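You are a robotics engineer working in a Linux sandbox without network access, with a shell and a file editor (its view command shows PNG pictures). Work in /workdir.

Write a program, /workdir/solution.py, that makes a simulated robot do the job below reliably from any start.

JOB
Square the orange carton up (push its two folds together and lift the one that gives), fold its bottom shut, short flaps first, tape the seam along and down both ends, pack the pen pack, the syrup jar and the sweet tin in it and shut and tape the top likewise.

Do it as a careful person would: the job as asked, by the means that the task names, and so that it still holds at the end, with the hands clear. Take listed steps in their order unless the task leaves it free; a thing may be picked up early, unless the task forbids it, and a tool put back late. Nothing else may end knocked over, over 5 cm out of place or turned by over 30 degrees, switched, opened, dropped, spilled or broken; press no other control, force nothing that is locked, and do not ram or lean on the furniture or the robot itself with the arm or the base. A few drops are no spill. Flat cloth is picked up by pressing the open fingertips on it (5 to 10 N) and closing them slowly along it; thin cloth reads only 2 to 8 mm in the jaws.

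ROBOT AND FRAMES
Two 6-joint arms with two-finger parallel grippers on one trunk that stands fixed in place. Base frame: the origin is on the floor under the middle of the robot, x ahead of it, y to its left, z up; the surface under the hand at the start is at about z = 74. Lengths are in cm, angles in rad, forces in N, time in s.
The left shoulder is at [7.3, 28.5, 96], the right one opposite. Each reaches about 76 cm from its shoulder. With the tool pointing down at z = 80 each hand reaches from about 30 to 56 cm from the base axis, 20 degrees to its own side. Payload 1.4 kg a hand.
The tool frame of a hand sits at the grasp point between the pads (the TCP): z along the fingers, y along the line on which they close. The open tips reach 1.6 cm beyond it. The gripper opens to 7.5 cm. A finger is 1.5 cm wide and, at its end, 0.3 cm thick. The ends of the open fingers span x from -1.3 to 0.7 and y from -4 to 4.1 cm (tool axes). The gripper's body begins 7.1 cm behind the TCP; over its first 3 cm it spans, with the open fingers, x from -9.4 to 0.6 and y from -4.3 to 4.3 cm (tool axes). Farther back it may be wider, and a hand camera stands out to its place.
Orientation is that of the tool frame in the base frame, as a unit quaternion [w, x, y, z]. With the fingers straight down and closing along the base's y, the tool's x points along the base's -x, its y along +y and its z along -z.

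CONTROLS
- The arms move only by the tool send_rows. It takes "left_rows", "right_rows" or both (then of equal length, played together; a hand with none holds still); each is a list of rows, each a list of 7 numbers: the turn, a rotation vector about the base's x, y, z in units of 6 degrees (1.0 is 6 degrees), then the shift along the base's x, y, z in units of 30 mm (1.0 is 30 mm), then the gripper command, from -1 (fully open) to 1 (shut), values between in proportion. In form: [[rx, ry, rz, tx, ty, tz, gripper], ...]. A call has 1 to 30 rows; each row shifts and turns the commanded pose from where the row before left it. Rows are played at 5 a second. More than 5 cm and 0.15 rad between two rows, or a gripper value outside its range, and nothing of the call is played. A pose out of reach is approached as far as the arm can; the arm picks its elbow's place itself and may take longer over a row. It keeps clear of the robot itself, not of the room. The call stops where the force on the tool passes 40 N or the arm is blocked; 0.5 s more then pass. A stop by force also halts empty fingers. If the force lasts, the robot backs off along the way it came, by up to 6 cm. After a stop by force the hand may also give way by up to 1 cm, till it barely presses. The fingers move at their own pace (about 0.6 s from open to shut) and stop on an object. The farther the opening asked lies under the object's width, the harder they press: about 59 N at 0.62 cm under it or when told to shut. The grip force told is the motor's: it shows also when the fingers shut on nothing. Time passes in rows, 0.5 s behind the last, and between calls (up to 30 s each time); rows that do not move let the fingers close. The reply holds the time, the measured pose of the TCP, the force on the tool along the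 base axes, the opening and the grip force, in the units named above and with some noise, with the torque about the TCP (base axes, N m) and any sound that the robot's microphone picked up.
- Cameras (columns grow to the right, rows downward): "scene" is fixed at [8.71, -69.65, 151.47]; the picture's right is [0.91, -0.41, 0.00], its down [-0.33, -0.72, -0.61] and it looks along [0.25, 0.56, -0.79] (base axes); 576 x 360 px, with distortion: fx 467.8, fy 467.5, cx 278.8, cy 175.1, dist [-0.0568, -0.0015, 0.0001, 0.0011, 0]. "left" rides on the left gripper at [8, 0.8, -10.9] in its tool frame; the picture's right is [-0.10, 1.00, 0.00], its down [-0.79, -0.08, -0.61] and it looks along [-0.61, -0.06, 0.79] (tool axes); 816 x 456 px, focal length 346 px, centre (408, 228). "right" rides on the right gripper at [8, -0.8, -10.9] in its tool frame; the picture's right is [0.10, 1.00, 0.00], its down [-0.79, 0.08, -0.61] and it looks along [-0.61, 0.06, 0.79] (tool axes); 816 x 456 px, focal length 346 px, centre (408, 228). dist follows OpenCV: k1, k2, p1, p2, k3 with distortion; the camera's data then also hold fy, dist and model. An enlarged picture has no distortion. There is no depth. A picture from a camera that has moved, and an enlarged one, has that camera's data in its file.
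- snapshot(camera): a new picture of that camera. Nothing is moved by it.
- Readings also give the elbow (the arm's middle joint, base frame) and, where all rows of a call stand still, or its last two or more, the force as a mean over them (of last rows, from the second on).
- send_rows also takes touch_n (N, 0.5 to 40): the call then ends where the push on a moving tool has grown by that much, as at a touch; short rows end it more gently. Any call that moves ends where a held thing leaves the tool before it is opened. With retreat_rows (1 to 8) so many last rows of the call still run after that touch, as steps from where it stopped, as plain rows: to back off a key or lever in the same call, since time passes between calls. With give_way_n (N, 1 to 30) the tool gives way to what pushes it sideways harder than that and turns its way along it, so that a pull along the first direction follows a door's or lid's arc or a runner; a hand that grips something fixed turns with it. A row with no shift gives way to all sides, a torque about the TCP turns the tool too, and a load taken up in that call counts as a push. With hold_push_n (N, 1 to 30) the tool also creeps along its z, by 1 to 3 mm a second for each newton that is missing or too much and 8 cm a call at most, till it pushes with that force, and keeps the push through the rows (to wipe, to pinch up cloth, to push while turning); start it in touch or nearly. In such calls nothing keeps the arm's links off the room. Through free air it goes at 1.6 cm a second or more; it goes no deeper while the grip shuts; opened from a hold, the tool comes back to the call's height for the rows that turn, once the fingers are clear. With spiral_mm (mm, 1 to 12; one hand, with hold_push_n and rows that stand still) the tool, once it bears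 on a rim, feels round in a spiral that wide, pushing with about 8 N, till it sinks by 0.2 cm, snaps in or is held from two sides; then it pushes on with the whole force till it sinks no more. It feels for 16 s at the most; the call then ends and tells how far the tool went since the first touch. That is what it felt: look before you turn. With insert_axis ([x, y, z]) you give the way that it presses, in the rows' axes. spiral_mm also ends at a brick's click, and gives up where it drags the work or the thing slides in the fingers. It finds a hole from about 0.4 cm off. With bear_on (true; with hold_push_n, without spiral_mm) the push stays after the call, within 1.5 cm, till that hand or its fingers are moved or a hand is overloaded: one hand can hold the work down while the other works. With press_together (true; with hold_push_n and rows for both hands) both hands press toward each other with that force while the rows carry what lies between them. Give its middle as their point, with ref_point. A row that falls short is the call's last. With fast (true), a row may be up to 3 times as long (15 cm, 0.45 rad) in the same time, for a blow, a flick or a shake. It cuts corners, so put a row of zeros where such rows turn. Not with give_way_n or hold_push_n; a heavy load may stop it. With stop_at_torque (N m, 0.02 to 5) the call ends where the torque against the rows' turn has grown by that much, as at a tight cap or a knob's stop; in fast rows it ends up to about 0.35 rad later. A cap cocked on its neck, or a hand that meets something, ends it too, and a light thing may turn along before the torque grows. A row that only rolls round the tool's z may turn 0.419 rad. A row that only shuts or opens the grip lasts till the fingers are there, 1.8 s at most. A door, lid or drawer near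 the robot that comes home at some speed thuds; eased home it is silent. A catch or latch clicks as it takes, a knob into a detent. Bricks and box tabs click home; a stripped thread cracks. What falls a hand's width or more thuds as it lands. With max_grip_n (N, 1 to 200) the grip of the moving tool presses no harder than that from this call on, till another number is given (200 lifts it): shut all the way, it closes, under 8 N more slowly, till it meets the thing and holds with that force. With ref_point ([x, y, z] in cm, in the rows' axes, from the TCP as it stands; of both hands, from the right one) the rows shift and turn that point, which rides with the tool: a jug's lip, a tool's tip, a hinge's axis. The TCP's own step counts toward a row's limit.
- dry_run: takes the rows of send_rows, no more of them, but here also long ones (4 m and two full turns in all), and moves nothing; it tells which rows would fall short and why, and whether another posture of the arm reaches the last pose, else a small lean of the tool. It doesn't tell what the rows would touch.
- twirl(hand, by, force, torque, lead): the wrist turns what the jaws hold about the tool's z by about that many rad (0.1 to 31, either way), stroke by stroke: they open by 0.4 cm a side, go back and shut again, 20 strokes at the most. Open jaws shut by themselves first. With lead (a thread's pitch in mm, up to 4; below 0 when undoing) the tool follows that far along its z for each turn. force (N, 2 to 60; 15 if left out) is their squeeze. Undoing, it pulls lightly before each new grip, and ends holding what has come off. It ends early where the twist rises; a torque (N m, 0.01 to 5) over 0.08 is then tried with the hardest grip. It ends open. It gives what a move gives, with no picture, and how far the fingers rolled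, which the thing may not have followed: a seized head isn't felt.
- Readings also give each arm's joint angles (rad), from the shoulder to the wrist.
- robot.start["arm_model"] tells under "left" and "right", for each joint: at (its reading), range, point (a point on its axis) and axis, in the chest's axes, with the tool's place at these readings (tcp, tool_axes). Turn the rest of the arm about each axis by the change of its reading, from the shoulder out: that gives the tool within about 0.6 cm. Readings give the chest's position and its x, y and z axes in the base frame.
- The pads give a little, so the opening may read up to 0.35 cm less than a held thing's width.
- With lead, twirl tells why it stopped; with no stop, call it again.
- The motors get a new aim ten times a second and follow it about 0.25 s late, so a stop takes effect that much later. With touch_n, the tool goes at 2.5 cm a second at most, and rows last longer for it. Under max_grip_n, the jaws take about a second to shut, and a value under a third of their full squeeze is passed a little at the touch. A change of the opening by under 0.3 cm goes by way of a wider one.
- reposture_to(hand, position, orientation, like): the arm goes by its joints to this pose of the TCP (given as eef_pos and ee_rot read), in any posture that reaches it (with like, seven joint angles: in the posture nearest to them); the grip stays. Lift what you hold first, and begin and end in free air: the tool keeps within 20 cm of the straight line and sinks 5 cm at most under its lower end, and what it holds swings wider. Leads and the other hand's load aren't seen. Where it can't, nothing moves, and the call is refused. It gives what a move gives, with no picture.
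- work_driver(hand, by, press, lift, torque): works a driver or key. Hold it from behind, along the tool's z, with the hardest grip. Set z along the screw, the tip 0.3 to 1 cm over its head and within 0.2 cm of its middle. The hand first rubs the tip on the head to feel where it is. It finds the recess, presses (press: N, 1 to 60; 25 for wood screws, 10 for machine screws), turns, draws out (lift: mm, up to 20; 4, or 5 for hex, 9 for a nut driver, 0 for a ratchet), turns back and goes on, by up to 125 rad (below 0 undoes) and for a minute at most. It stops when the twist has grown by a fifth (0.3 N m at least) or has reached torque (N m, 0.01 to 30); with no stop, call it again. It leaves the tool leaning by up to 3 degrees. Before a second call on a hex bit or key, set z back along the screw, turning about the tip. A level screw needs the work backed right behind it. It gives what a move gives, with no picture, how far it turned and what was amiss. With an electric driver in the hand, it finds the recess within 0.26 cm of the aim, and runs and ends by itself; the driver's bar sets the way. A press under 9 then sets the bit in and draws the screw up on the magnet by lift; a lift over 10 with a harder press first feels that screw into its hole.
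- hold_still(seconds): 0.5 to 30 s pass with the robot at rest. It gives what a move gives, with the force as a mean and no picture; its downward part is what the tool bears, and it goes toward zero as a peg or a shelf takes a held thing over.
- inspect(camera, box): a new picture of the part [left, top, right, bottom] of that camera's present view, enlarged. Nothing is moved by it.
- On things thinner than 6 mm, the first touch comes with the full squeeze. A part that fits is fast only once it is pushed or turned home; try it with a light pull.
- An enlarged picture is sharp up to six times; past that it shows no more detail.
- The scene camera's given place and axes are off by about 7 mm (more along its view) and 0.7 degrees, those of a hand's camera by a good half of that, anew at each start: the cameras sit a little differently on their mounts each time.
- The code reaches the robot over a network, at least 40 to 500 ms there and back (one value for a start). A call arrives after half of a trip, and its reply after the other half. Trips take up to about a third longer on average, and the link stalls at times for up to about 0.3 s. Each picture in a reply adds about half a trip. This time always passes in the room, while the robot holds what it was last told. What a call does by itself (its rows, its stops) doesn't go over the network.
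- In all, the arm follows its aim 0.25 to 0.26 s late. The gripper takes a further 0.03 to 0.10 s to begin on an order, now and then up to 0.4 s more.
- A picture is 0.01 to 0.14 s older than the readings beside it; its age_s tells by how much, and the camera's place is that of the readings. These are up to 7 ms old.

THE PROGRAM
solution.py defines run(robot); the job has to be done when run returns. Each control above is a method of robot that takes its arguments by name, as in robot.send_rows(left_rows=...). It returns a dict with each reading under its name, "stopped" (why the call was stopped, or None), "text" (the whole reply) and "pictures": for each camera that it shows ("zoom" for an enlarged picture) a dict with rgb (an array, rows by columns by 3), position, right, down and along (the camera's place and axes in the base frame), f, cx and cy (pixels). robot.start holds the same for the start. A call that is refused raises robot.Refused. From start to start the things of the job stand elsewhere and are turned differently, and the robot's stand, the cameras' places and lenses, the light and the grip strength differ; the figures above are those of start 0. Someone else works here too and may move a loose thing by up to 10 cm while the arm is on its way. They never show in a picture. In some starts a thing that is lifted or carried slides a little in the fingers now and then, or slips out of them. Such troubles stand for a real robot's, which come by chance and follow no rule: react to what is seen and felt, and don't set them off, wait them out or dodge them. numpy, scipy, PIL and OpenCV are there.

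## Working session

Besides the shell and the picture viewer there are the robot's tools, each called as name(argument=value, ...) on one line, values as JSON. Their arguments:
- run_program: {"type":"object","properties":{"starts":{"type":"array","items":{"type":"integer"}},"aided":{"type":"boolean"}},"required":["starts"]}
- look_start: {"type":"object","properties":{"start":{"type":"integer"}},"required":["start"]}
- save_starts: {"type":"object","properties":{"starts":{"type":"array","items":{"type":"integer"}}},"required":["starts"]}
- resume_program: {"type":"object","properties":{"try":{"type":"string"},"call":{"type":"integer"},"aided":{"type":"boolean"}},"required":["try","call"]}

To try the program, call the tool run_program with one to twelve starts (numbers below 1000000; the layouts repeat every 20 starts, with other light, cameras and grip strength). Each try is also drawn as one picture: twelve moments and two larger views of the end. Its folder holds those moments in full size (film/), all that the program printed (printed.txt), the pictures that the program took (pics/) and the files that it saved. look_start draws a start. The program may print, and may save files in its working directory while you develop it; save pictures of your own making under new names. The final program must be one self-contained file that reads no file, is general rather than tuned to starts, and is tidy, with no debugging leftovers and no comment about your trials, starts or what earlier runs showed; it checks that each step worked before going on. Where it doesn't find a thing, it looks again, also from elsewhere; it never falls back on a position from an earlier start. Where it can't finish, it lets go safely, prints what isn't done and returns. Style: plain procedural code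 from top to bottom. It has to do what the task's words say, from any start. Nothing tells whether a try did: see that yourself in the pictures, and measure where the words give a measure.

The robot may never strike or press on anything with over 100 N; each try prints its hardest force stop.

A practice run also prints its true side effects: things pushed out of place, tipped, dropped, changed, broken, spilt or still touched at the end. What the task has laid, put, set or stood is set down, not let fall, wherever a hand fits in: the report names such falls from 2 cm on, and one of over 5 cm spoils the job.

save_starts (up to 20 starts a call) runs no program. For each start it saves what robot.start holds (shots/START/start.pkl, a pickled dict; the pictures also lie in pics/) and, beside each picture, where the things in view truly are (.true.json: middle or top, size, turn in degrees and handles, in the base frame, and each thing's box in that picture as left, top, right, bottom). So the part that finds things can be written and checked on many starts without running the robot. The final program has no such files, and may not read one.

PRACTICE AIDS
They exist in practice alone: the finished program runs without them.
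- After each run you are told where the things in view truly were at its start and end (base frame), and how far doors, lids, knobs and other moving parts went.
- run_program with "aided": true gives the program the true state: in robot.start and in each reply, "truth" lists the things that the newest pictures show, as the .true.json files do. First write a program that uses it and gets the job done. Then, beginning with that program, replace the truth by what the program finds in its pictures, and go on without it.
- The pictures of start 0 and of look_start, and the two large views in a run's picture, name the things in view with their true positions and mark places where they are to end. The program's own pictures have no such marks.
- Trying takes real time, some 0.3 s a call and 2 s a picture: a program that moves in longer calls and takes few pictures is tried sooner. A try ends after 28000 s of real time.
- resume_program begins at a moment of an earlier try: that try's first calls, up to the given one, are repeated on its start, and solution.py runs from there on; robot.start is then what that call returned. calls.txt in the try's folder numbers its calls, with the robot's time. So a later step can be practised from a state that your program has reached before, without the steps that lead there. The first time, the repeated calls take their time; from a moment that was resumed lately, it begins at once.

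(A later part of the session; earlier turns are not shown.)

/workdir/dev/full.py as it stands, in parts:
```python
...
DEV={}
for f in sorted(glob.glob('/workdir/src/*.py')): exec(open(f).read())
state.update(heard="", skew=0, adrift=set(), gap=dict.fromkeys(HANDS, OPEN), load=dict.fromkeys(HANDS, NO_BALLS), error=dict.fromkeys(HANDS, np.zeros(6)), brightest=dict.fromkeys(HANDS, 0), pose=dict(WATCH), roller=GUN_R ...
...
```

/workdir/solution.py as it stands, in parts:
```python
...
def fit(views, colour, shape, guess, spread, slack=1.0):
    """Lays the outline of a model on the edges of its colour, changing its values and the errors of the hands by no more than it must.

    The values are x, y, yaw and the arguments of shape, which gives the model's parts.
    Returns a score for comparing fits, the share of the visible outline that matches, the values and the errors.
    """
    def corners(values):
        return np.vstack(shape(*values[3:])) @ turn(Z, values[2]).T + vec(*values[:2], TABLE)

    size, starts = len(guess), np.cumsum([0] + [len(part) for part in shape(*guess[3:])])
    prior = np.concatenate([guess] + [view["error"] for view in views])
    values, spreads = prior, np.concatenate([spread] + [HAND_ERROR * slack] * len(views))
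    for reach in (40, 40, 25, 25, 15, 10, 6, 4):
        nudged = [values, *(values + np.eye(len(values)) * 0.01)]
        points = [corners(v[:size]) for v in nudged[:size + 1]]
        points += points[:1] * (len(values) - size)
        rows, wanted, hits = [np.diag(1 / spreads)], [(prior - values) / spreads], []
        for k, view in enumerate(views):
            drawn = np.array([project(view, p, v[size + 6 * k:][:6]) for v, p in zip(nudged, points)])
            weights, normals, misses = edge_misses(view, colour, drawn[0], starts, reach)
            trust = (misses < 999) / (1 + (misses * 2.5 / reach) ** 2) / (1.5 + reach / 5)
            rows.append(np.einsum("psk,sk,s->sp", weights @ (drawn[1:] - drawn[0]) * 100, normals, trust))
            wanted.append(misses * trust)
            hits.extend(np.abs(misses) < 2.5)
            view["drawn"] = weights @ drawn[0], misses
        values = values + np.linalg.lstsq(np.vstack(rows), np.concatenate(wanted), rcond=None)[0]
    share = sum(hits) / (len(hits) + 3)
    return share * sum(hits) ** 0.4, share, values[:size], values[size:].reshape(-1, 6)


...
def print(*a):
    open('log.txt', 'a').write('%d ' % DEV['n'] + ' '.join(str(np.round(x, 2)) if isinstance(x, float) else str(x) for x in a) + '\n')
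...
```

```bash
cd /workdir && sed -n 1,430p src/3_job.py
```

```text
# ---------------------------------------------------------------- picking things up

def outline(name, place, yaw):
    """Balls that cover a loose thing lying at a place."""
    if name == GUN:
        balls = [(x, 0, 0, 2) for x in (-8, -4, 0)] + [(*GUN_ROLL, 6), (16, -2, 0, 3), (*GUN_ROLLER, 3)]
        return placed(np.array(balls, float), (place + Z * GUN_LEVEL, turn(Z, yaw)))
    length, width, height = GOODS[name]
    balls = [(x * (length - width) / 2, 0, height - 2, width / 2 + 0.3) for x in (-1, 0, 1)]
    return placed(np.array(balls), (place + Z * TABLE, turn(Z, yaw)))


def neighbours(name):
    return np.vstack([NO_BALLS] + [outline(other, *things[other]) for other in things if other != name])


def grip_pose(name, place, yaw, lean, roll=0):
    """The pose that grips a thing on the table across the heading yaw, leant forwards by lean and sideways by roll."""
    axes = turn(heading(yaw), roll) @ slant(yaw, lean, yaw)
    if name == GUN:
        return place + Z * GUN_LEVEL, axes
    height = max(GOODS[name][2] - 1.4, 1.3) + 1.2 * abs(sin(roll))
    return place + Z * (TABLE + height) - axes[:, 2] * 1.0, axes


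def plate_gap(balls):
    """How far the balls are from the plate on which the arms stand."""
    return box_gaps(balls, vec(0, 0, 82), vec(15, 45, 10)).min()


def grip_merit(hand, name, pose):
    """Above 0 if the hand can come down to this pose and clears the robot and the other things; more is better, up to 1."""
    reach = min(leeway(hand, pose), leeway(hand, shifted(pose, Z * 7))) * 6
    if reach < 0:
        return reach - 3
    balls = hand_balls(pose, OPEN)
    return min(1, reach, ball_gaps(balls, neighbours(name)).min() + 0.3, 2 * plate_gap(balls) - 4.6,
               1 if carton["posture"] == "flat" else (carton_gaps(balls).min() - 1) / 3)


def grip_yaws(hand, name, place, yaw):
    """The headings across which a thing can be gripped."""
    if name in (GUN, "pen pack"):
        return [yaw, yaw + 180]
    return bearing(place - shoulder(hand)) + vec(*sorted(range(-100, 101, 10), key=abs))


def best_grip(hand, name, place, yaw, lean, roll=0):
    """The merit and the heading of the best grip at this lean."""
    merits = [(grip_merit(hand, name, grip_pose(name, place, way, lean, roll)), way) for way in grip_yaws(hand, name, place, yaw)]
    return max(merits, key=lambda pair: pair[0])


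def take(hand, name, choose):
    """Grips a thing where it is seen from close by; choose(place, yaw) gives the pose that grips it."""
    for _ in range(5):
        pose = choose(*things[name])
        travel({hand: shifted(pose, Z * 6.5)}, gaps={hand: OPEN})
        place, yaw = things[name]
        if not look_closely(hand, name):
            find(name)
        elif np.linalg.norm(things[name][0] - place) < 1.2 and abs(wrap(things[name][1] - yaw, 180)) < 12:
            break
    else:
        raise Trouble(f"the {name} is not where it was seen")
    swivel = turn(Z, wrap(things[name][1] - yaw, 180))
    pose = things[name][0] + swivel @ (pose[0] - place), swivel @ pose[1]
    move({hand: shifted(pose, Z * 3.5)}, {hand: shifted(pose, Z * 1.5)}, pace=1.5)
    lag = np.clip(state["pose"][hand][0] - measured(hand)[0], -0.6, 0.6)
    move({hand: shifted(pose, lag)}, pace=1)
    set_fingers(hand, 0, 200 if name == GUN else 30)
    print("grip", name, opening(hand))
    if not 1.7 < opening(hand) < (2.8 if name == GUN else 6):
        raise Trouble(f"the fingers missed the {name}")
    if name == GUN:
        state.setdefault("gun home", things[GUN])
    balls, state["origin"] = outline(name, *things[name]), (name, pose)
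    state["load"][hand] = np.c_[(balls[:, :3] - pose[0]) @ pose[1], balls[:, 3]]
    return pose


def let_go(hand, gap=OPEN):
    set_fingers(hand, gap)
    state["load"][hand] = NO_BALLS


def carrying(hand, name, pose):
    """A step to a pose that allows for the weight of the gun, if that is what the hand holds."""
    if name != GUN:
        return {hand: pose}
    return {hand: loaded(hand, pose, (Z * GUN_WEIGHT, placed(state["load"][hand], pose)[2:5, :3].mean(axis=0)))}


def set_down(hand, name, pose):
    """Lowers a held thing onto the table, lets it go and lifts the hand."""
    move(carrying(hand, name, shifted(pose, Z)), {hand: shifted(pose, Z * -0.5)}, pace=1)
    let_go(hand)
    move({hand: shifted(pose, Z * 7)})


def bring(hand, name, pose):
    travel(carrying(hand, name, shifted(pose, Z * 6)))
    set_down(hand, name, pose)


def shift_grip(hand, name, place, yaw, goal):
    """The merit of the best way to move a thing to goal, and the poses in which it is picked up and set down."""
    best = (-99, None, None)
    for roll, lean in itertools.product((0, 6, -6, 12, -12), sorted(range(-42, 50, 7), key=abs)):
        ease = 1 - abs(lean) / 150 - abs(roll) / 20
        if ease <= best[0]:
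            continue
        if name == GUN:
            ways = [(yaw + flip, goal[1] + flip) for flip in (0, 180)]
        else:
            ways = [(best_grip(hand, name, place, yaw, lean, roll)[1], best_grip(hand, name, *goal, lean)[1])]
        for here, there in ways:
            poses = grip_pose(name, place, here, lean, roll), grip_pose(name, goal[0], there, lean)
            merit = min(grip_merit(hand, name, pose) for pose in poses)
            best = max(best, (min(merit, merit * ease), *poses), key=lambda choice: choice[0])
    return best


def shift(hand, name, goal):
    """Picks a thing up and sets it down at goal, a (place, yaw)."""
    poses = []

    def choose(place, yaw):
        poses[:] = shift_grip(hand, name, place, yaw, goal)[1:]
        return poses[0]

    pose = take(hand, name, choose)
    move(carrying(hand, name, pose), carrying(hand, name, shifted(pose, Z * 6)))
    bring(hand, name, poses[1])
    things[name] = goal


def drag(touches, start, end, height):
    """Slides a flat thing over the table under the fingertips, from one (place, yaw) to another.

    touches gives for each hand how far to the left of the thing's middle it presses, and its axes.
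    """
    def point(share, offset):
        place, yaw = (a + (b - a) * share for a, b in zip(start, end))
        return place + heading(yaw + 90) * offset + Z * (TABLE + height)

    def step(share, rise, press, pull=0):
        return {hand: pushing(hand, point(share, offset) + Z * rise, axes, unit(point(1, offset) - point(0, offset) + Y * 1e-3) * pull - Z * press)[hand]
                for hand, (offset, axes) in touches.items()}

    travel(step(0, 5, 0), gaps=dict.fromkeys(touches, 1.5))
    move(step(0, 0, 0), step(0, 0, 5), pace=1)
    move(*[step(share, 0, 5, 2.5) for share in np.linspace(0, 1, 9)], step(1, 0, 3), step(1, 0, 0), step(1, 5, 0), pace=1.2)


# ---------------------------------------------------------------- making room

# For each good: how far the hand leans when it packs it, and where it goes along and across the carton.
PACKING = {"sweet tin": (40, 6.6, 3.6), "pen pack": (8.5, 1.5, -3.8), "syrup jar": (6, 0.8, 3.4)}


def work_gap(balls):
    return box_gaps(balls, WORK_PLACE + Z * TABLE, BULK["upright"], turn(Z, WORK_SEAM)).min()


def packing_grip(name, place, yaw):
    """The merit and the pose of the best grip for packing a good, with the carton standing at the work place."""
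    poses = [grip_pose(name, place, way, PACKING[name][0]) for way in grip_yaws("left", name, place, yaw)]
    return max(((min(grip_merit("left", name, pose), work_gap(hand_balls(pose, OPEN)) / 2 - 1), pose) for pose in poses), key=lambda pair: pair[0])


def parking_merit(name, place, yaw):
    """Above 0 if a good that lies here is clear of the work and of the others, and can be picked up for packing."""
    balls = outline(name, place, yaw)
    room = min(work_gap(balls) - 3.5,
               box_gaps(balls, vec(37, -10, TABLE), vec(17, 18, 9)).min() - 3,
               box_gaps(balls, vec(39, 10, TABLE), vec(6, 4, 9)).min() - 1,
               ball_gaps(balls, neighbours(name)).min() - 0.5)
    return min(room / 2, packing_grip(name, place, yaw)[0])


def parking_place(name):
    """The best free (place, yaw) on the left of the work, and its merit."""
    limit = max([20.5] + [things[good][0][1] for good in GOODS])
    yaws = (0, -30, -60) if name == "pen pack" else (0,)
    goals = [(vec(x, y, 0), yaw) for x in np.arange(27.5 + GOODS[name][0] / 2, 59, 2) for y in np.arange(limit, 12, -2) for yaw in yaws]
    merits = [parking_merit(name, *goal) - 0.005 * abs(goal[0][0] - 31 - PACKING[name][0] * 1.1) for goal in goals]
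    return goals[np.argmax(merits)], max(merits)


def pull_closer(name, goal):
    """Drags a good that cannot be gripped where it lies some way towards where it can."""
    place, yaw = things[name]

    def merit(shift):
        room = min(ball_gaps(outline(name, place + shift * share, yaw), neighbours(name)).min() for share in (0.5, 1))
        return min(shift_grip("left", name, place + shift, yaw, goal)[0], 0.5) + 2 * min(room, 0) - np.linalg.norm(shift) / 100

    end = place + max((heading(way) * distance for way in range(0, 181, 30) for distance in (7, 13)), key=merit)
    way = bearing(place - shoulder("left"))
    axes = max((slant(way, lean, way) for lean in range(10, 51, 10)), key=lambda axes: min(leeway("left", tip_at(place + Z * TABLE, axes)), 0.3))
    drag({"left": (0, axes)}, (place, yaw), (end, yaw), GOODS[name][2])
    find(*GOODS)


def park_next_good():
    """Moves one of the goods that are in the way: the one for which that is easiest."""
    choices = []
    for name in GOODS:
        if parking_merit(name, *things[name]) < 0:
            goal, merit = parking_place(name)
            choices.append((min(merit, shift_grip("left", name, *things[name], goal)[0], 0.3), name, goal))
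    _, name, goal = max(choices, key=lambda choice: choice[0])
    if shift_grip("left", name, *things[name], goal)[0] < -1.5:
        pull_closer(name, goal)
    else:
        shift("left", name, goal)


def goods_parked():
    return all(parking_merit(name, *things[name]) >= 0 for name in GOODS)


def flat_in_place():
    return np.linalg.norm(carton["centre"] - FLAT_PLACE) < 2.5 and abs(carton["seam"]) < 7


def place_flat():
    """Slides the flat carton towards its place: with both hands, which can also turn it, once it is in reach of both."""
    start = (carton["centre"], carton["seam"])
    touches = {"left": (11, slant(-60, 30, 0)), "right": (-11, slant(60, 20, 0))}
    poses = {hand: tip_at(spot(0, across, TABLE), axes) for hand, (across, axes) in touches.items()}
    if all(leeway(hand, pose) > 0.2 and plate_gap(hand_balls(pose, 0)) > 4 for hand, pose in poses.items()):
        drag(touches, start, (FLAT_PLACE, 0), 1.2)
    else:
        drag({"right": (0, slant(30, np.clip(start[0][0] - 33, -8, 10), 0))}, start, (FLAT_PLACE, carton["seam"]), 1.2)
    locate_carton()


# ---------------------------------------------------------------- squaring and turning the carton

def tool(way, lean, yaw):
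    """slant() with its headings given from the carton's seam."""
    return slant(carton["seam"] + way, lean, carton["seam"] + yaw)


def square_up(notch):
    """Pushes the left fold against the right hand, lifts it as it gives, and bends the walls over so that they spring back square.

    The right fold sits between two fingertips that are notch apart.
    """
    across, table = heading(carton["seam"] + 90), dict.fromkeys(HANDS, TABLE)

    def stop(force, rise=0, slide=0, lean=40):
        weight = 3 + 0.4 * force if rise == 0 else 0
        return pushing("right", spot(0, slide - 19.25, table["right"] + rise), tool(90, lean, 0), across * 0.6 * force - Z * weight)

    def poke(out, height, force=0, weight=0):
        return pushing("left", spot(0, 18 + out, height), tool(-90, 40, 0), across * -force - Z * weight)

    def span():
        return np.linalg.norm(fingertip("left") - fingertip("right"))

    travel({**stop(0, 4), **poke(2, TABLE + 4)}, gaps={"left": 0, "right": notch})
    move({**stop(0, 1), **poke(2, TABLE + 1)}, {**stop(0, -1.7), **poke(2, TABLE - 1.7)}, pace=1)
    table = {hand: fingertip(hand)[2] + 0.1 for hand in HANDS}
    height = table["left"] + 0.2
    for out in (2, 1.5, 1, 0.5, 0):
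        move({**stop(0), **poke(out, height)}, pace=1)
        height += 0.8 * (table["left"] + 0.08 - fingertip("left")[2])
    move({**stop(0), **poke(-0.9, height)}, {**stop(2), **poke(-1.1, height, 2)}, pace=0.5)
    # The folds give only if they are pushed at the height of their hinges, which is where a fingertip that rests on the table meets them.
    out = (fingertip("left") - carton["centre"]) @ across - 18
    for back in (0, 0.4, 0.8, 1.2):
        move({**stop(0), **poke(out + back, table["left"], 0, 5)}, pace=0.5)
        print("down", back, fingertip("left")[2] - table["left"], span())
        if fingertip("left")[2] < table["left"] + 0.08:
            break
    out = (fingertip("left") - carton["centre"]) @ across - 18
    move(*[{**stop(force), **poke(out, table["left"], force, weight)} for force, weight in ((3, 2), (6, 1))], pace=0.5)
    hinge, width = (fingertip("left") - carton["centre"]) @ across - 21, span()
    print("pushed", fingertip("left")[2] - table["left"], span())
    if width < 35.5:
        raise Trouble("a fingertip rode over the carton's fold")

    def fold(angle, force, slide=0, radius=21):
        point = spot(0, slide + hinge + radius * cos(angle), TABLE + 0.6 + radius * sin(angle))
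        return pushing("left", point, tool(-90 + angle / 8, 40 + angle / 20, 0), unit(spot(0, slide - 19, TABLE) - point) * force)

    for most in (16, 21):
        move(*[{**stop(force), **fold(angle, force)} for angle, force in ((4, 7), (4, 12), (5, most), (10, most), (20, 14), (30, 10))], pace=0.6)
        print("lifted", most, width - span(), fingertip("left")[2] - table["left"])
        if span() < width - 0.7:
            break
    else:
        move(*[{**stop(force), **fold(angle, force)} for angle, force in ((10, 6), (0, 3), (0, 0))], pace=0.6)
        raise Trouble("the folds did not give")
    if span() < 33.5:
        raise Trouble("the fold slipped off the fingertips")
    move(*[{**stop(force), **fold(angle, force)} for angle, force in ((45, 8), (60, 6), (75, 4))], {**stop(2, 2.2), **fold(75, 3)}, pace=0.8)
    move({**stop(3, 2.2, 14, 50), **fold(75, 3, 14)}, {**stop(3, 2.2, 13.6, 55), **fold(90, 4, 14)}, {**stop(2, 2.2, 13, 55), **fold(110, 4, 14)}, pace=1)
    move(stop(0, 5, 6, 50), stop(0, 12, 0, 45))
    move(*[fold(angle, 3, 14) for angle in [122] + [137] * 15 + [125, 110, 95]], fold(80, 0, 14), fold(70, 0, 14, 24), pace=1)
    carton.update(posture="tube", centre=spot(0, hinge + 9, 0), shear=0)
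    locate_carton("flat", "tube")


def clamp(middle, seam, shear, roll, spread, force):
    """A step that presses the long walls between the edges of the pads: the open right hand steers, the shut left hand turns along."""
    across, aim = heading(seam + 90), max(seam, -15)
    reach = heading(seam + 90 - shear) * 7.6 + across * spread
    axes = {"left": turn(heading(aim + 90), 0.4 * roll - 27) @ slant(aim - 90, 58, aim - 90),
            "right": turn(Z, state["skew"]) @ turn(across, roll) @ slant(seam + 90, 58, seam + 90)}
    return {hand: loaded(hand, (middle + reach * side - axes[hand] @ vec(-0.5, 0, TIP), axes[hand]), (unit(reach) * -side * force, middle + reach * side))
            for hand, side in SIDE.items()}


def carry(posture):
    """Lifts the carton between both hands and stands it square at the work place, with a quarter turn if its posture is to change."""
    half = {"tube": 10.85, "inverted": 13.1, "on end": 10.85, "upright": 9.5}
    turning = posture != carton["posture"]
    before = 9.5 if posture == "on end" else half[carton["posture"]]
    start, seam, shear = carton["centre"], carton["seam"], carton["shear"] * (not turning)

    def hold(share, rise, spread=0, force=6):
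        angle = 90 * share * turning
        middle = start + (WORK_PLACE - start) * share + Z * (TABLE + rise + before * cos(angle) + half[posture] * sin(angle))
        return clamp(middle, seam + (WORK_SEAM - seam) * share, shear * (1 - share), angle - 32 * turning, spread, force)

    travel(hold(0, 0, 4.3, 0), gaps={"left": 0, "right": 6.5})
    move(hold(0, 0, 0.3, 0), hold(0, 0), pace=1)
    print("clamp", np.linalg.norm(fingertip("left") - fingertip("right")))
    if abs(np.linalg.norm(fingertip("left") - fingertip("right")) - 15.5) > 1.7:
        raise Trouble("the hands did not close on the carton")
    move(*[hold(share, 2.5) for share in np.linspace(0, 1, 11 if turning else 5)], pace=1.2)
    print("held", np.linalg.norm(fingertip("left") - fingertip("right")))
    move(hold(1, -0.4), hold(1, -0.4, 0.3, 0), hold(1, 0, 4.3, 0), pace=0.8)
    candidates = {carton["posture"], posture}
    carton.update(posture=posture, centre=WORK_PLACE, seam=WORK_SEAM, shear=0)
    if turning and posture == "upright":
        carton.update(dict.fromkeys(WALLS, 0))
    locate_carton(*candidates)
    if not turning:
        state["skew"] = np.clip(state["skew"] + 0.7 * (WORK_SEAM - carton["seam"]), -8, 8)


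def in_place():
    off = carton["centre"] - WORK_PLACE
    return np.linalg.norm(off) < 2.5 and off[0] > -1.7 and abs(carton["seam"] - WORK_SEAM) < 8 and abs(carton["shear"] - 1) < 7


# ---------------------------------------------------------------- folding the flaps

# For each flap: the hand that folds it, and that hand's attitudes, as tool() takes them, while the flap stands and once it lies.
FOLDING = {"near": ("left", vec(-50, 24, -90), vec(-45, 29, -90)), "far": ("right", vec(82, 50, 78), vec(88, 29, 88)),
           "left": ("left", vec(-55, 48, 10), vec(-55, 48, 10)), "right": ("right", vec(90, 42, 90), vec(90, 42, 90))}
# For each flap: where the other hand steadies the carton meanwhile (along, across, over the rim), from where it comes, and its attitude.
STEADYING = {"near": (vec(10.6, 0, 4.6), vec(0, 0, 5.5), (90, 48, 90)), "far": (vec(-6, 8.4, 4.5), vec(0, 0, 5.5), (-15, 32, 0)),
             "left": (vec(0, -8.2, -1.8), vec(0, -3.5, 0), (90, 42, 90)), "right": (vec(0, 8.2, -1.8), vec(0, 3.5, 0), (-55, 48, 10))}
SHORT_FLAPS = ("near", "far")


def flap_point(wall, angle, radius):
    """A point on the middle line of a flap that is folded in by an angle, and the way in which it folds on."""
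    way, distance, drop = WALLS[wall]
    out = heading(carton["seam"] + way)
    hinge = spot(*state["offset"], RIM[carton["posture"]] + drop) + out * distance
    return hinge + (Z * cos(angle) - out * sin(angle)) * radius, -out * cos(angle) - Z * sin(angle)


def on_flap(wall, angle, radius, force=0):
    """A step that puts the fingers on the outside of a flap. Fingers that lean along the far flap meet its edge beside their tips."""
    hand, standing, lying = FOLDING[wall]
    point, inward = flap_point(wall, angle, radius)
    share = np.clip(angle / 50, 0, 1)
    aside = heading(carton["seam"] + 90) * (2.5 - 2 * share) * (wall == "far")
    axes = tool(*standing + (lying - standing) * share)
    return {hand: loaded(hand, tip_at(point + aside + axes[:, 1] * OPEN / 2 * (wall == "near"), axes), (inward * force, point))}


def steadying(wall, push=0, twist=0, away=0):
    """A step in which the other hand bears the push on a flap: it grips a standing flap, or leans on the wall opposite."""
    hand = other(FOLDING[wall][0])
    place, approach, attitude = STEADYING[wall]
    point = spot(*place + approach * away + Z * RIM[carton["posture"]])
    hinge, inward = flap_point(wall, 0, 0)
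    return {hand: loaded(hand, tip_at(point, turn(Z, twist) @ tool(*attitude)), (inward * -push, hinge if wall in SHORT_FLAPS else point))}


def fold_flap(wall):
    """Folds a flap flat, from where it springs half way back. The push follows the flap, and grows only while the flap lags.

    A short flap binds between the long ones unless the carton is square, so the carton is worked to and fro when it does.
    """
    hand = FOLDING[wall][0]
    hinge, inward = flap_point(wall, 0, 0)
    move(on_flap(wall, -35, 6.3), {**steadying(wall), **on_flap(wall, -8, 5)})
    angle, radius, force, twist = -8, 5, 1, 0
    squaring = np.clip(carton["shear"], -6, 6) * (wall == "near")
    for _ in range(26):
        try:
            move({**steadying(wall, min(force * cos(angle + 11), 8), squaring + twist), **on_flap(wall, angle + 11, radius, force)}, pace=1)
        except Trouble:
            if angle < 55:
                raise
        tip = fingertip(hand) - hinge - inward * OPEN / 2 * (wall == "near")
        gain = bearing((tip[2], tip @ inward)) - angle
        angle, radius = angle + gain, np.clip(radius + 0.6 * (5 - np.hypot(tip[2], tip @ inward)), 3.5, 6.2)
        force = np.clip(force + 0.22 * (9.5 - gain), 0, 10 if wall in SHORT_FLAPS else 16)
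        twist = -np.copysign(min(abs(twist) + 3, 9), twist) if wall in SHORT_FLAPS and gain < 4 and (angle > 30 or force > 7) else twist / 2
        DEV.setdefault("fold", []).append(f"{angle:.0f}/{force:.0f}" + "t" * int(abs(twist) > 2))
        if angle > 82:
            break
    print("folded", *DEV.pop("fold"))
    if wall not in SHORT_FLAPS and angle > 70:
        move(*[{**steadying(wall), **on_flap(wall, 92, 5.3, max(force - 2, 8))}] * 15)
    move({**steadying(wall), **on_flap(wall, angle / 2, 5.5)}, on_flap(wall, angle / 2 - 22, 6), on_flap(wall, angle / 2 - 22, 10.5))
    if angle < 75:
        # The far flap folds only if the near one lies flat and braces the carton.
        carton["near"] *= wall != "far"
        raise Trouble(f"the {wall} flap stuck")
    carton[wall] = 48


def crease(wall):
    """Pinches a short flap against the inside of its wall, so that it springs back no farther than flat."""
    hand = FOLDING[wall][0]
    end, side = (1 if wall == "far" else -1), SIDE[hand]
    across = heading(carton["seam"] + 90)
```

```bash
cd /workdir && sed -n 431,815p src/3_job.py
```

```text
    def inner_finger(inward, rise, force=0, gap=OPEN):
        lean = 1.6 * max(rise - 1, 0)
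        axes = turn(across, -10 if wall == "far" else 3 - lean) @ tool(-90 * side, 22 + lean, -90 * side)
        point = flap_point(wall, 90, inward)[0] + across * 1.4 * side + Z * rise
        return {hand: loaded(hand, tip_at(point + axes[:, 1] * side * end * gap / 2, axes), (Z * -force, point))}

    travel(inner_finger(3.5, 9.5), gaps={hand: OPEN})
    along, _, view = sighted(hand, 10.6 * end)
    state["offset"] = along, flap_edge(view, end)
    move(*[inner_finger(*at) for at in ((3.5, 5.5), (3.8, 3.3, 1), (4.5, 1.8, 4), (4.7, 0, 5), (4.4, -2, 5), (4, -3.2, 5))], pace=1)
    depth = flap_point(wall, 0, 0)[0][2] - fingertip(hand)[2]
    if depth < 1.2:
        raise Trouble(f"the fingers did not get down behind the {wall} flap")
    gaps = list(np.linspace(OPEN, 0.6, 12)) + [0.6] * 4
    try:
        move(*[inner_finger(min(gap - 0.3, 4), -3.2, 3, gap) for gap in gaps], gaps={hand: gaps}, max_grip_n=25)
    except Trouble as trouble:
        if "left the tool" not in str(trouble):
            raise
        move(*[inner_finger(0.3, -3.2, 3, 0.6)] * 6, gaps={hand: 0.6})
    pinched, squeeze = opening(hand), state["reply"][hand + "_gripper_force"]
    print("pinched", depth, pinched, squeeze)
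    if pinched > 1.9:
        call("hold_still", seconds=10)
    gaps = np.linspace(1, OPEN, 7)
    move(*[inner_finger(min(gap - 0.3, 3.8), -2.7, 1, gap) for gap in gaps], gaps={hand: gaps}, max_grip_n=200)
    move(inner_finger(4.5, 0), inner_finger(4.5, 3), inner_finger(4, 9.5))
    if not (0.5 if squeeze > 3 else 0.8) < pinched < 3:
        raise Trouble(f"the fingers did not pinch the {wall} flap")
    carton[wall] = 90


def shut_flap(wall):
    hand = FOLDING[wall][0]
    helper = other(hand)
    state["offset"] = 0, 0
    travel({**steadying(wall, away=1), **on_flap(wall, -19, 11)}, gaps={hand: OPEN * (wall != "left"), helper: OPEN * (wall != "right")})
    if wall in SHORT_FLAPS:
        move(steadying(wall))
        set_fingers(helper, 0, 45)
        if not 0.12 < opening(helper) < 0.6:
            raise Trouble("the steadying hand missed its flap")
        along, across, _ = sighted(hand, 10.6 * cos(WALLS[wall][0]))
        state["offset"] = along, (np.clip(across, -1.2, 1.2) + 0.6) * (wall == "far")
    if wall == "far":
        set_fingers(hand, 0)
    fold_flap(wall)
    if wall in SHORT_FLAPS:
        crease(wall)
        move(*[steadying(wall, twist=twist) for twist in (5, -5, 0)], pace=1)
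        set_fingers(helper, OPEN)
    move(steadying(wall, away=1))
    locate_carton()


# ---------------------------------------------------------------- taping

# Where the gun is laid so that the right hand can grip it either way round.
GUN_STAND = (vec(35, -50, 0), 50)
GUN_GRIP = turn(Y, -15) @ down(180)
# The gun is swung between lying and hanging by way of this pose, with its nose low over the table.
GUN_RAISED = (vec(46, -36, 98), turn(Z, 150) @ turn(Y, 55) @ GUN_GRIP)


def taping_grip(place, yaw):
    return place + Z * GUN_LEVEL, turn(Z, yaw) @ GUN_GRIP


def roller(along, rise, tilt, push=0, press=0, across=0):
    """A step that holds the gun's roller over the seam, its handle tilted towards the robot; it pushes along the seam and presses down."""
    axes = turn(Z, carton["seam"]) @ turn(Y, -tilt) @ np.column_stack([-Z, X, -Y])
    point = spot(*state["trim"] + (along, across, RIM[carton["posture"]] + 0.45 + rise))
    grip = point - axes @ state["roller"]
    force = heading(carton["seam"]) * push - Z * press
    return {"right": loaded("right", (grip, axes @ GUN_GRIP), (Z * GUN_WEIGHT, grip + axes @ GUN_MASS), (force, point))}


def roller_now():
    """Where the readings put the roller: along the seam, across it and over the carton's top."""
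    position, axes = measured("right")
    return (position + axes @ GUN_GRIP.T @ state["roller"] - spot(0, 0, RIM[carton["posture"]] + 0.45)) @ turn(Z, carton["seam"])


def roll(along, rise, tilt, push=0, press=0):
    """Moves the roller and trims the steps that follow back over the seam. Returns how far it is from where it was sent."""
    move(roller(along, rise, tilt, push, press), pace=0.7 if push or press else 1.2)
    miss = roller_now() - (along, 0, rise)
    state["trim"][1] = np.clip(state["trim"][1] - 0.6 * miss[1] * (abs(miss[1]) < 1.6), -2.5, 2.5)
    return miss


def bear_on(along, rise, tilt, push=0, press=0):
    """Brings the roller to bear on a wall or on the top, and trims the steps that follow to where it meets it."""
    roll(along, rise, tilt)
    axis = 2 if press else 0
    for _ in range(2):
        state["trim"][axis] = np.clip(roll(along, rise, tilt, push, press)[axis], -2.5, 2.5)


def start_strip():
    """Sticks the end of the tape low on the far wall, feeling sideways until it is heard to rip off the roll, and rolls it up the wall."""
    roll(13.5, 0.8, 8)
    across, rise = roller_seen(aligned(look("left"))) - roller_now()[1:]
    print("roller", -across, rise, DEV["share"])
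    state["heard"] = ""
    move(roller(14.5, 0, 8))
    for aside in (0, 0.8, -0.8, 1.6, -1.6, 0):
        state["roller"] = GUN_ROLLER - (rise, 0, across + aside)
        roll(14, -5.3, 8)
        bear_on(11.7, -5.3, 8, -6.5 - abs(aside))
        if "rip" in state["heard"]:
            break
    for rise in (-3, -0.7):
        roll(11.7, rise, 8, -6.5)
    print("far wall", aside, state["heard"].count("rip"), state["trim"])
    move(roller(11.7, -0.7, 8, -1), roller(11.9, 2.9, 8), roller(9.2, 2.9, 8), pace=1)


def end_strip():
    """Rolls on until the roller drops over the near edge, then down the near wall, and draws the gun away so that it cuts the tape."""
    for along in np.arange(-7, -15, -1):
        if roll(along, 0.8, 48, 0, 5.5)[2] < state["trim"][2] - 1:
            break
    print("top end", along, state["heard"].count("rip"), state["trim"])
    state["trim"][1] = 0
    move(roller(along, -2, 48), pace=1)
    state["trim"][0] = np.clip(roller_now()[0] + 12.2, -1.5, 1.5)
    bear_on(-11.2, -1.5, 48, 6)
    for rise in (-4, -7):
        roll(-11.2, rise, 48, 6)
    print("near end", state["heard"].count("rip"), state["trim"], state["heard"].count("snap"))
    move(roller(-11.2, -7, 48), roller(-14.5, -6, 35), roller(-17, -5, 15), roller(-17, 8, 12))


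def hold_long_flaps():
    top = RIM[carton["posture"]]
    profile = ((7, 0, 7.5), (5, 0, 7.5), (4, 2, 7.5), (3.5, 5, 6.8), (3, 8, 6.2), (2, 10, 5.5), (1, 12, 5), (0.3, 14, 5), (0.3, 18, 5))
    travel({"left": tip_at(spot(-5, 0, top + 9.5), tool(0, 36, 0))}, gaps={"left": OPEN})
    middle = spot(-5, 3.75 * (sin(carton["right"]) - sin(carton["left"])) + sighted("left", -5)[1], top)
    move(*[pushing("left", middle + Z * rise, tool(0, 30, 0), Z * -force) for rise, force, _ in profile],
         gaps={"left": [gap for _, _, gap in profile]})
    if abs(fingertip("left")[2] - top - 0.4) > 1.2:
        raise Trouble("the long flaps do not lie flat")


def tape():
    """Holds the long flaps shut and rolls one strip up the far wall, along the seam and down the near wall."""
    top = RIM[carton["posture"]] + 0.45
    pose = take("right", GUN, taping_grip)
    state.update(roller=GUN_ROLLER, trim=np.zeros(3))
    hold_long_flaps()
    swing = [carrying("right", GUN, via) for via in (pose, shifted(pose, Z * 4), GUN_RAISED)]
    move(*swing, roller(15, 4, 8, across=-16), roller(14, 4, 8))
    start_strip()
    bear_on(9.2, 0.8, 8, press=6)
    roll(6, 0.8, 8, press=6)
    move(*[{"left": tip_at(spot(along, across, top + rise), tool(0, 30, 0))} for along, across, rise in ((-5, 0, 0), (-5.5, 1, 2), (-7, 8, 2.5))])
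    move(*[pushing("left", spot(1, across, top + rise), tool(-60, 50, 15), Z * -force) for across, rise, force in ((8, 3, 0), (5.7, 1.5, 0), (5.7, 0, 0), (5.7, 0, 24))],
         gaps={"left": 0})
    for along, tilt in ((2.5, 9), (-1, 11), (-5, 15)):
        roll(along, 0.8, tilt, -0.5, 6)
    move(roller(-5, 0.8, 15, 0, 2), roller(-5, 1, 48, 0, 1), pace=1.5)
    bear_on(-5, 0.8, 48, press=5.5)
    end_strip()
    move({"left": tip_at(spot(1, 5.7, top), tool(-60, 50, 15))}, {"left": tip_at(spot(1, 11, top + 4), tool(-60, 50, 15))})
    move(roller(9, 7, 8, across=-18), *swing[:0:-1])
    set_down("right", GUN, pose)
    check_seam()


def check_seam():
    """Notes whether the flaps lie shut, with tape along the seam and down both end walls."""
    carton.update(left=90, right=90)
    views = locate_carton()
    settle(FAR_WATCH)
    views.append(aligned(look("right")))
    top = np.any([tape_shows(view, [(along, 0) for along in range(-9, 10, 2)]) for view in views[:2]], axis=0)
    ends = [tape_shows(view, [(along, -depth) for depth in (1.5, 3, 4.5)]) for view, along in ((views[0], -10.9), (views[2], 10.9))]
    print("yellower", *DEV.pop("yellower"))
    state["taped"] = top.all() and np.all(ends) and min(carton["left"], carton["right"]) > 60


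# ---------------------------------------------------------------- packing

def inside(name, rise, along, lean, across=0):
    """A step that holds a good so far over the carton's floor."""
    pose = grip_pose(name, spot(along, across, 0), carton["seam"], lean, 2 * across)
    return {"left": shifted(pose, Z * (0.7 + rise))}


def pack(name):
    lean, along, across = PACKING[name]
    pose = take("left", name, lambda place, yaw: packing_grip(name, place, yaw)[1])
    move({"left": shifted(pose, Z * 7)})
    # The hand with its camera is nearly as long as the carton: the good goes in first, then the hand moves forward to let the camera in.
    way_in = [inside(name, *at) for at in ((22, along / 2 + 1, 28), (14.5, along / 2 + 1, 16 + lean / 3), (13.5, along + 0.5, 12 + lean / 2),
                                           (10.5, along + 0.7, lean), (6, along, lean), (3.5, along, lean, across))]
    travel(way_in[0])
    move(*way_in[1:], pace=1.5)
    # The camera may catch on the near wall and the wrist may come to rest on the far flap, so the hand feels its way down.
    for ahead, tilt, allowed in ((0, 0, 1.1), (0.9, 0, 1.1), (0.7, 5, 1.5), (-0.5, 4, 2.1)):
        with suppress(Trouble):
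            move(inside(name, -1.5, along + ahead, lean + tilt, across), pace=0.8)
        height = measured("left")[0][2] - inside(name, 0, along, lean, across)["left"][0][2]
        print("floor", height)
        if height < allowed:
            break
    else:
        raise Trouble(f"the {name} did not get down to the carton's floor")
    let_go("left", GOODS[name][1] + 1)
    del things[name]
    move(*way_in[::-1], gaps={"left": [state["gap"]["left"]] * 3 + [OPEN] * 3})


def lies_inside(name):
    """Whether a good is seen in the carton, from over its middle or from over its far half."""
    for along in (1, 5):
        settle(inside(name, 15, along, 30))
        if look_closely("left", name) and carton_gaps(outline(name, *things[name])).max() < -2:
            return True
    return False


# ---------------------------------------------------------------- the job

def back_off():
    """Draws the hands up and away from whatever they touch, and puts what they hold back where it was taken."""
    for hand in HANDS:
        if opening(hand) < 1.7 or not len(state["load"][hand]):
            let_go(hand, np.clip(opening(hand), 3, OPEN))
        position, axes = measured(hand)
        steps = [{hand: (position, axes)}]
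        for rise in range(1, 29, 3):
            pose = eased(hand, (position + Z * rise - axes[:, 2] * 1.5, axes))
            if leeway(hand, pose) < 0 or clearances(arm_balls(hand, joints_for(hand, steps[-1][hand])), NO_BALLS)[[0, 4]].min() > 2:
                break
            steps.append({hand: pose})
        with suppress(Trouble):
            move(*steps)
    for hand in HANDS:
        if len(state["load"][hand]):
            bring(hand, *state["origin"])


def attempt(what, step, done, review, tries=5):
    """Repeats a step until done() holds; after trouble the hands back off and review() finds things anew."""
    troubled = False
    for _ in range(tries):
        try:
            if troubled:
                back_off()
                review()
                troubled = False
            if not done():
                step()
            if done():
                return
        except Trouble as trouble:
            print(f"Trouble while trying to {what}: {trouble}.")
            troubled = True
    raise Defeat(f"several tries to {what} failed")


def put_in_place():
    attempt("stand the carton at the work place", lambda: carry(carton["posture"]), in_place, locate_carton)


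def make_room():
    attempt("move the goods aside", park_next_good, goods_parked, lambda: find(*GOODS), tries=9)


def erect():
    def square():
        attempt("slide the flat carton into place", place_flat, flat_in_place, locate_carton, tries=5)
        square_up(next(notches))

    notches = itertools.cycle((0.65, 0.45, 0.8))
    locate_carton()
    attempt("square the carton up", square, lambda: carton["posture"] == "tube", lambda: locate_carton("flat", "tube"), tries=9)


def turn_to(posture):
    before = carton["posture"]
    attempt("turn the carton", lambda: carry(posture), lambda: carton["posture"] == posture, lambda: locate_carton(before, posture))


def open_flaps():
    return [wall for wall in FOLDING if carton[wall] < (80 if wall in SHORT_FLAPS else 36)]


def fold_flaps():
    def step():
        put_in_place()
        shut_flap(open_flaps()[0])

    attempt("fold the flaps", step, lambda: not open_flaps(), locate_carton, tries=20)


def gun_at(place, yaw):
    return np.linalg.norm(things[GUN][0] - place) < 2.5 and abs(wrap(things[GUN][1] - yaw)) < 10


def lay_gun(goal):
    def step():
        direct = shift_grip("right", GUN, *things[GUN], goal)[0] > 0
        shift("right", GUN, goal if direct else GUN_STAND)
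        look_closely("right", GUN)

    if GUN not in things:
        find(GUN)
    attempt("move the tape gun", step, lambda: gun_at(*goal), lambda: find(GUN))


def tape_seam():
    def step():
        lay_gun(GUN_STAND)
        put_in_place()
        tape()

    def review():
        things.pop(GUN, None)
        check_seam()

    state["taped"] = False
    attempt("tape the seam", step, lambda: state["taped"], review, tries=7)


def pack_goods():
    def step():
        if parking_merit(name, *things[name]) < -0.5:
            shift("left", name, parking_place(name)[0])
        put_in_place()
        pack(name)
        locate_carton()

    def review():
        locate_carton()
        if name in things and lies_inside(name):
            del things[name]
        find(*[good for good in GOODS if good in things])

    for name in PACKING:
        attempt(f"pack the {name}", step, lambda: name not in things, review)


def survey():
    locate_carton()
    find(*GOODS, GUN)


STAGES = (("find the things", survey),
          ("move the goods aside", make_room),
          ("square the carton up", erect),
          ("stand it bottom up", lambda: turn_to("inverted")),
          ("fold its bottom shut", fold_flaps),
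          ("tape its bottom", tape_seam),
          ("lay the tape gun aside", lambda: lay_gun(GUN_STAND)),
          ("tip it on end", lambda: turn_to("on end")),
          ("stand it upright", lambda: turn_to("upright")),
          ("pack the goods", pack_goods),
          ("fold its top shut", fold_flaps),
          ("tape its top", tape_seam),
          ("put the tape gun back", lambda: lay_gun(state["gun home"])))



def begin(robot):
    state.update(robot=robot, reply=robot.start, heard="", sightings=0, skew=0, adrift=set(), gap=dict.fromkeys(HANDS, OPEN),
                 load=dict.fromkeys(HANDS, NO_BALLS), brightest=dict.fromkeys(HANDS, 0))
    state["pose"] = {hand: measured(hand) for hand in HANDS}
    carton.update(dict.fromkeys(WALLS, 0), posture="flat", centre=FLAT_PLACE, seam=0, shear=0)


def run(robot):
    begin(robot)
    for k, (_, stage) in enumerate(STAGES):
        try:
            stage()
        except (Trouble, Defeat) as reason:
            print(f"Stopped because {reason}. Not done: {', '.join(what for what, _ in STAGES[k:])}.")
            with suppress(Trouble):
                back_off()
            break
    with suppress(Trouble):
        settle(WATCH)
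```

```bash
cd /workdir && cat > mkfinal <<'E'
#!/usr/bin/env python3
import glob,re,ast
s='\n'.join(open(f).read().rstrip('\n')+'\n\n' for f in sorted(glob.glob('/workdir/src/*.py')))
L=[l for l in s.split('\n') if not (re.match(r'\s*print\("',l) or 'DEV' in l or 'view["drawn"]' in l)]
s=re.sub(r'\n{4,}','\n\n\n','\n'.join(L)).rstrip('\n')+'\n'
ast.parse(s);open('/workdir/solution.py','w').write(s);print(len(s.split('\n')),'lines');print([l.strip()[:60] for l in L if 'print(' in l])
E
chmod +x mkfinal; ./mkfinal; python3 -m pyflakes solution.py 2>&1 | head; cp -r src dev/src_ctx11; ls runs/083_start21 runs/083_start21/film; cat sheet
```

```text
1545 lines
['print(f"Trouble while trying to {what}: {trouble}.")', 'print(f"Stopped because {reason}. Not done: {\', \'.join(what ']
python3.13: No module named pyflakes
runs/083_start21:
calls.txt
film
film.png
log.pkl
log.txt
pics
printed.txt
solution.py

runs/083_start21/film:
00_0s.png
01_35s.png
02_76s.png
03_116s.png
04_170s.png
05_239s.png
06_297s.png
07_412s.png
08_576s.png
09_711s.png
10_832s.png
11_971s.png
#!/usr/bin/env python3
import sys,glob,os
from PIL import Image,ImageDraw
# sheet [run-prefix|-] [cols] [from] [to] [scale] [filter] ; filter 'film' = film frames
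a=sys.argv[1:]+[None]*6
d=sorted(glob.glob('/workdir/runs/*'))
d=d[-1] if a[0] in(None,'-') else [x for x in d if os.path.basename(x).startswith(a[0])][0]
cols=int(a[1] or 3);fs=sorted(glob.glob(d+'/film/*')) if a[5]=='film' else [f for f in sorted(glob.glob(d+'/pics/*.png')) if not os.path.basename(f).startswith('000') and (a[5] or '') in os.path.basename(f)]
fs=fs[int(a[2] or 0):int(a[3] or 999)];sc=float(a[4] or 1);w,h=int(576*sc),int((360 if a[5] in('film','zoom','scene') else 322)*sc)
W=Image.new('RGB',(w*cols,h*((len(fs)+cols-1)//cols)))
for k,f in enumerate(fs):
    i=Image.open(f).convert('RGB');i=i.resize((w,int(i.height*w/i.width)),Image.LANCZOS);ImageDraw.Draw(i).text((3,3),os.path.basename(f)[:-4],fill=(0,255,255));W.paste(i,(k%cols*w,k//cols*h))
W.save('/workdir/v/a.png');print(d,len(fs))
```

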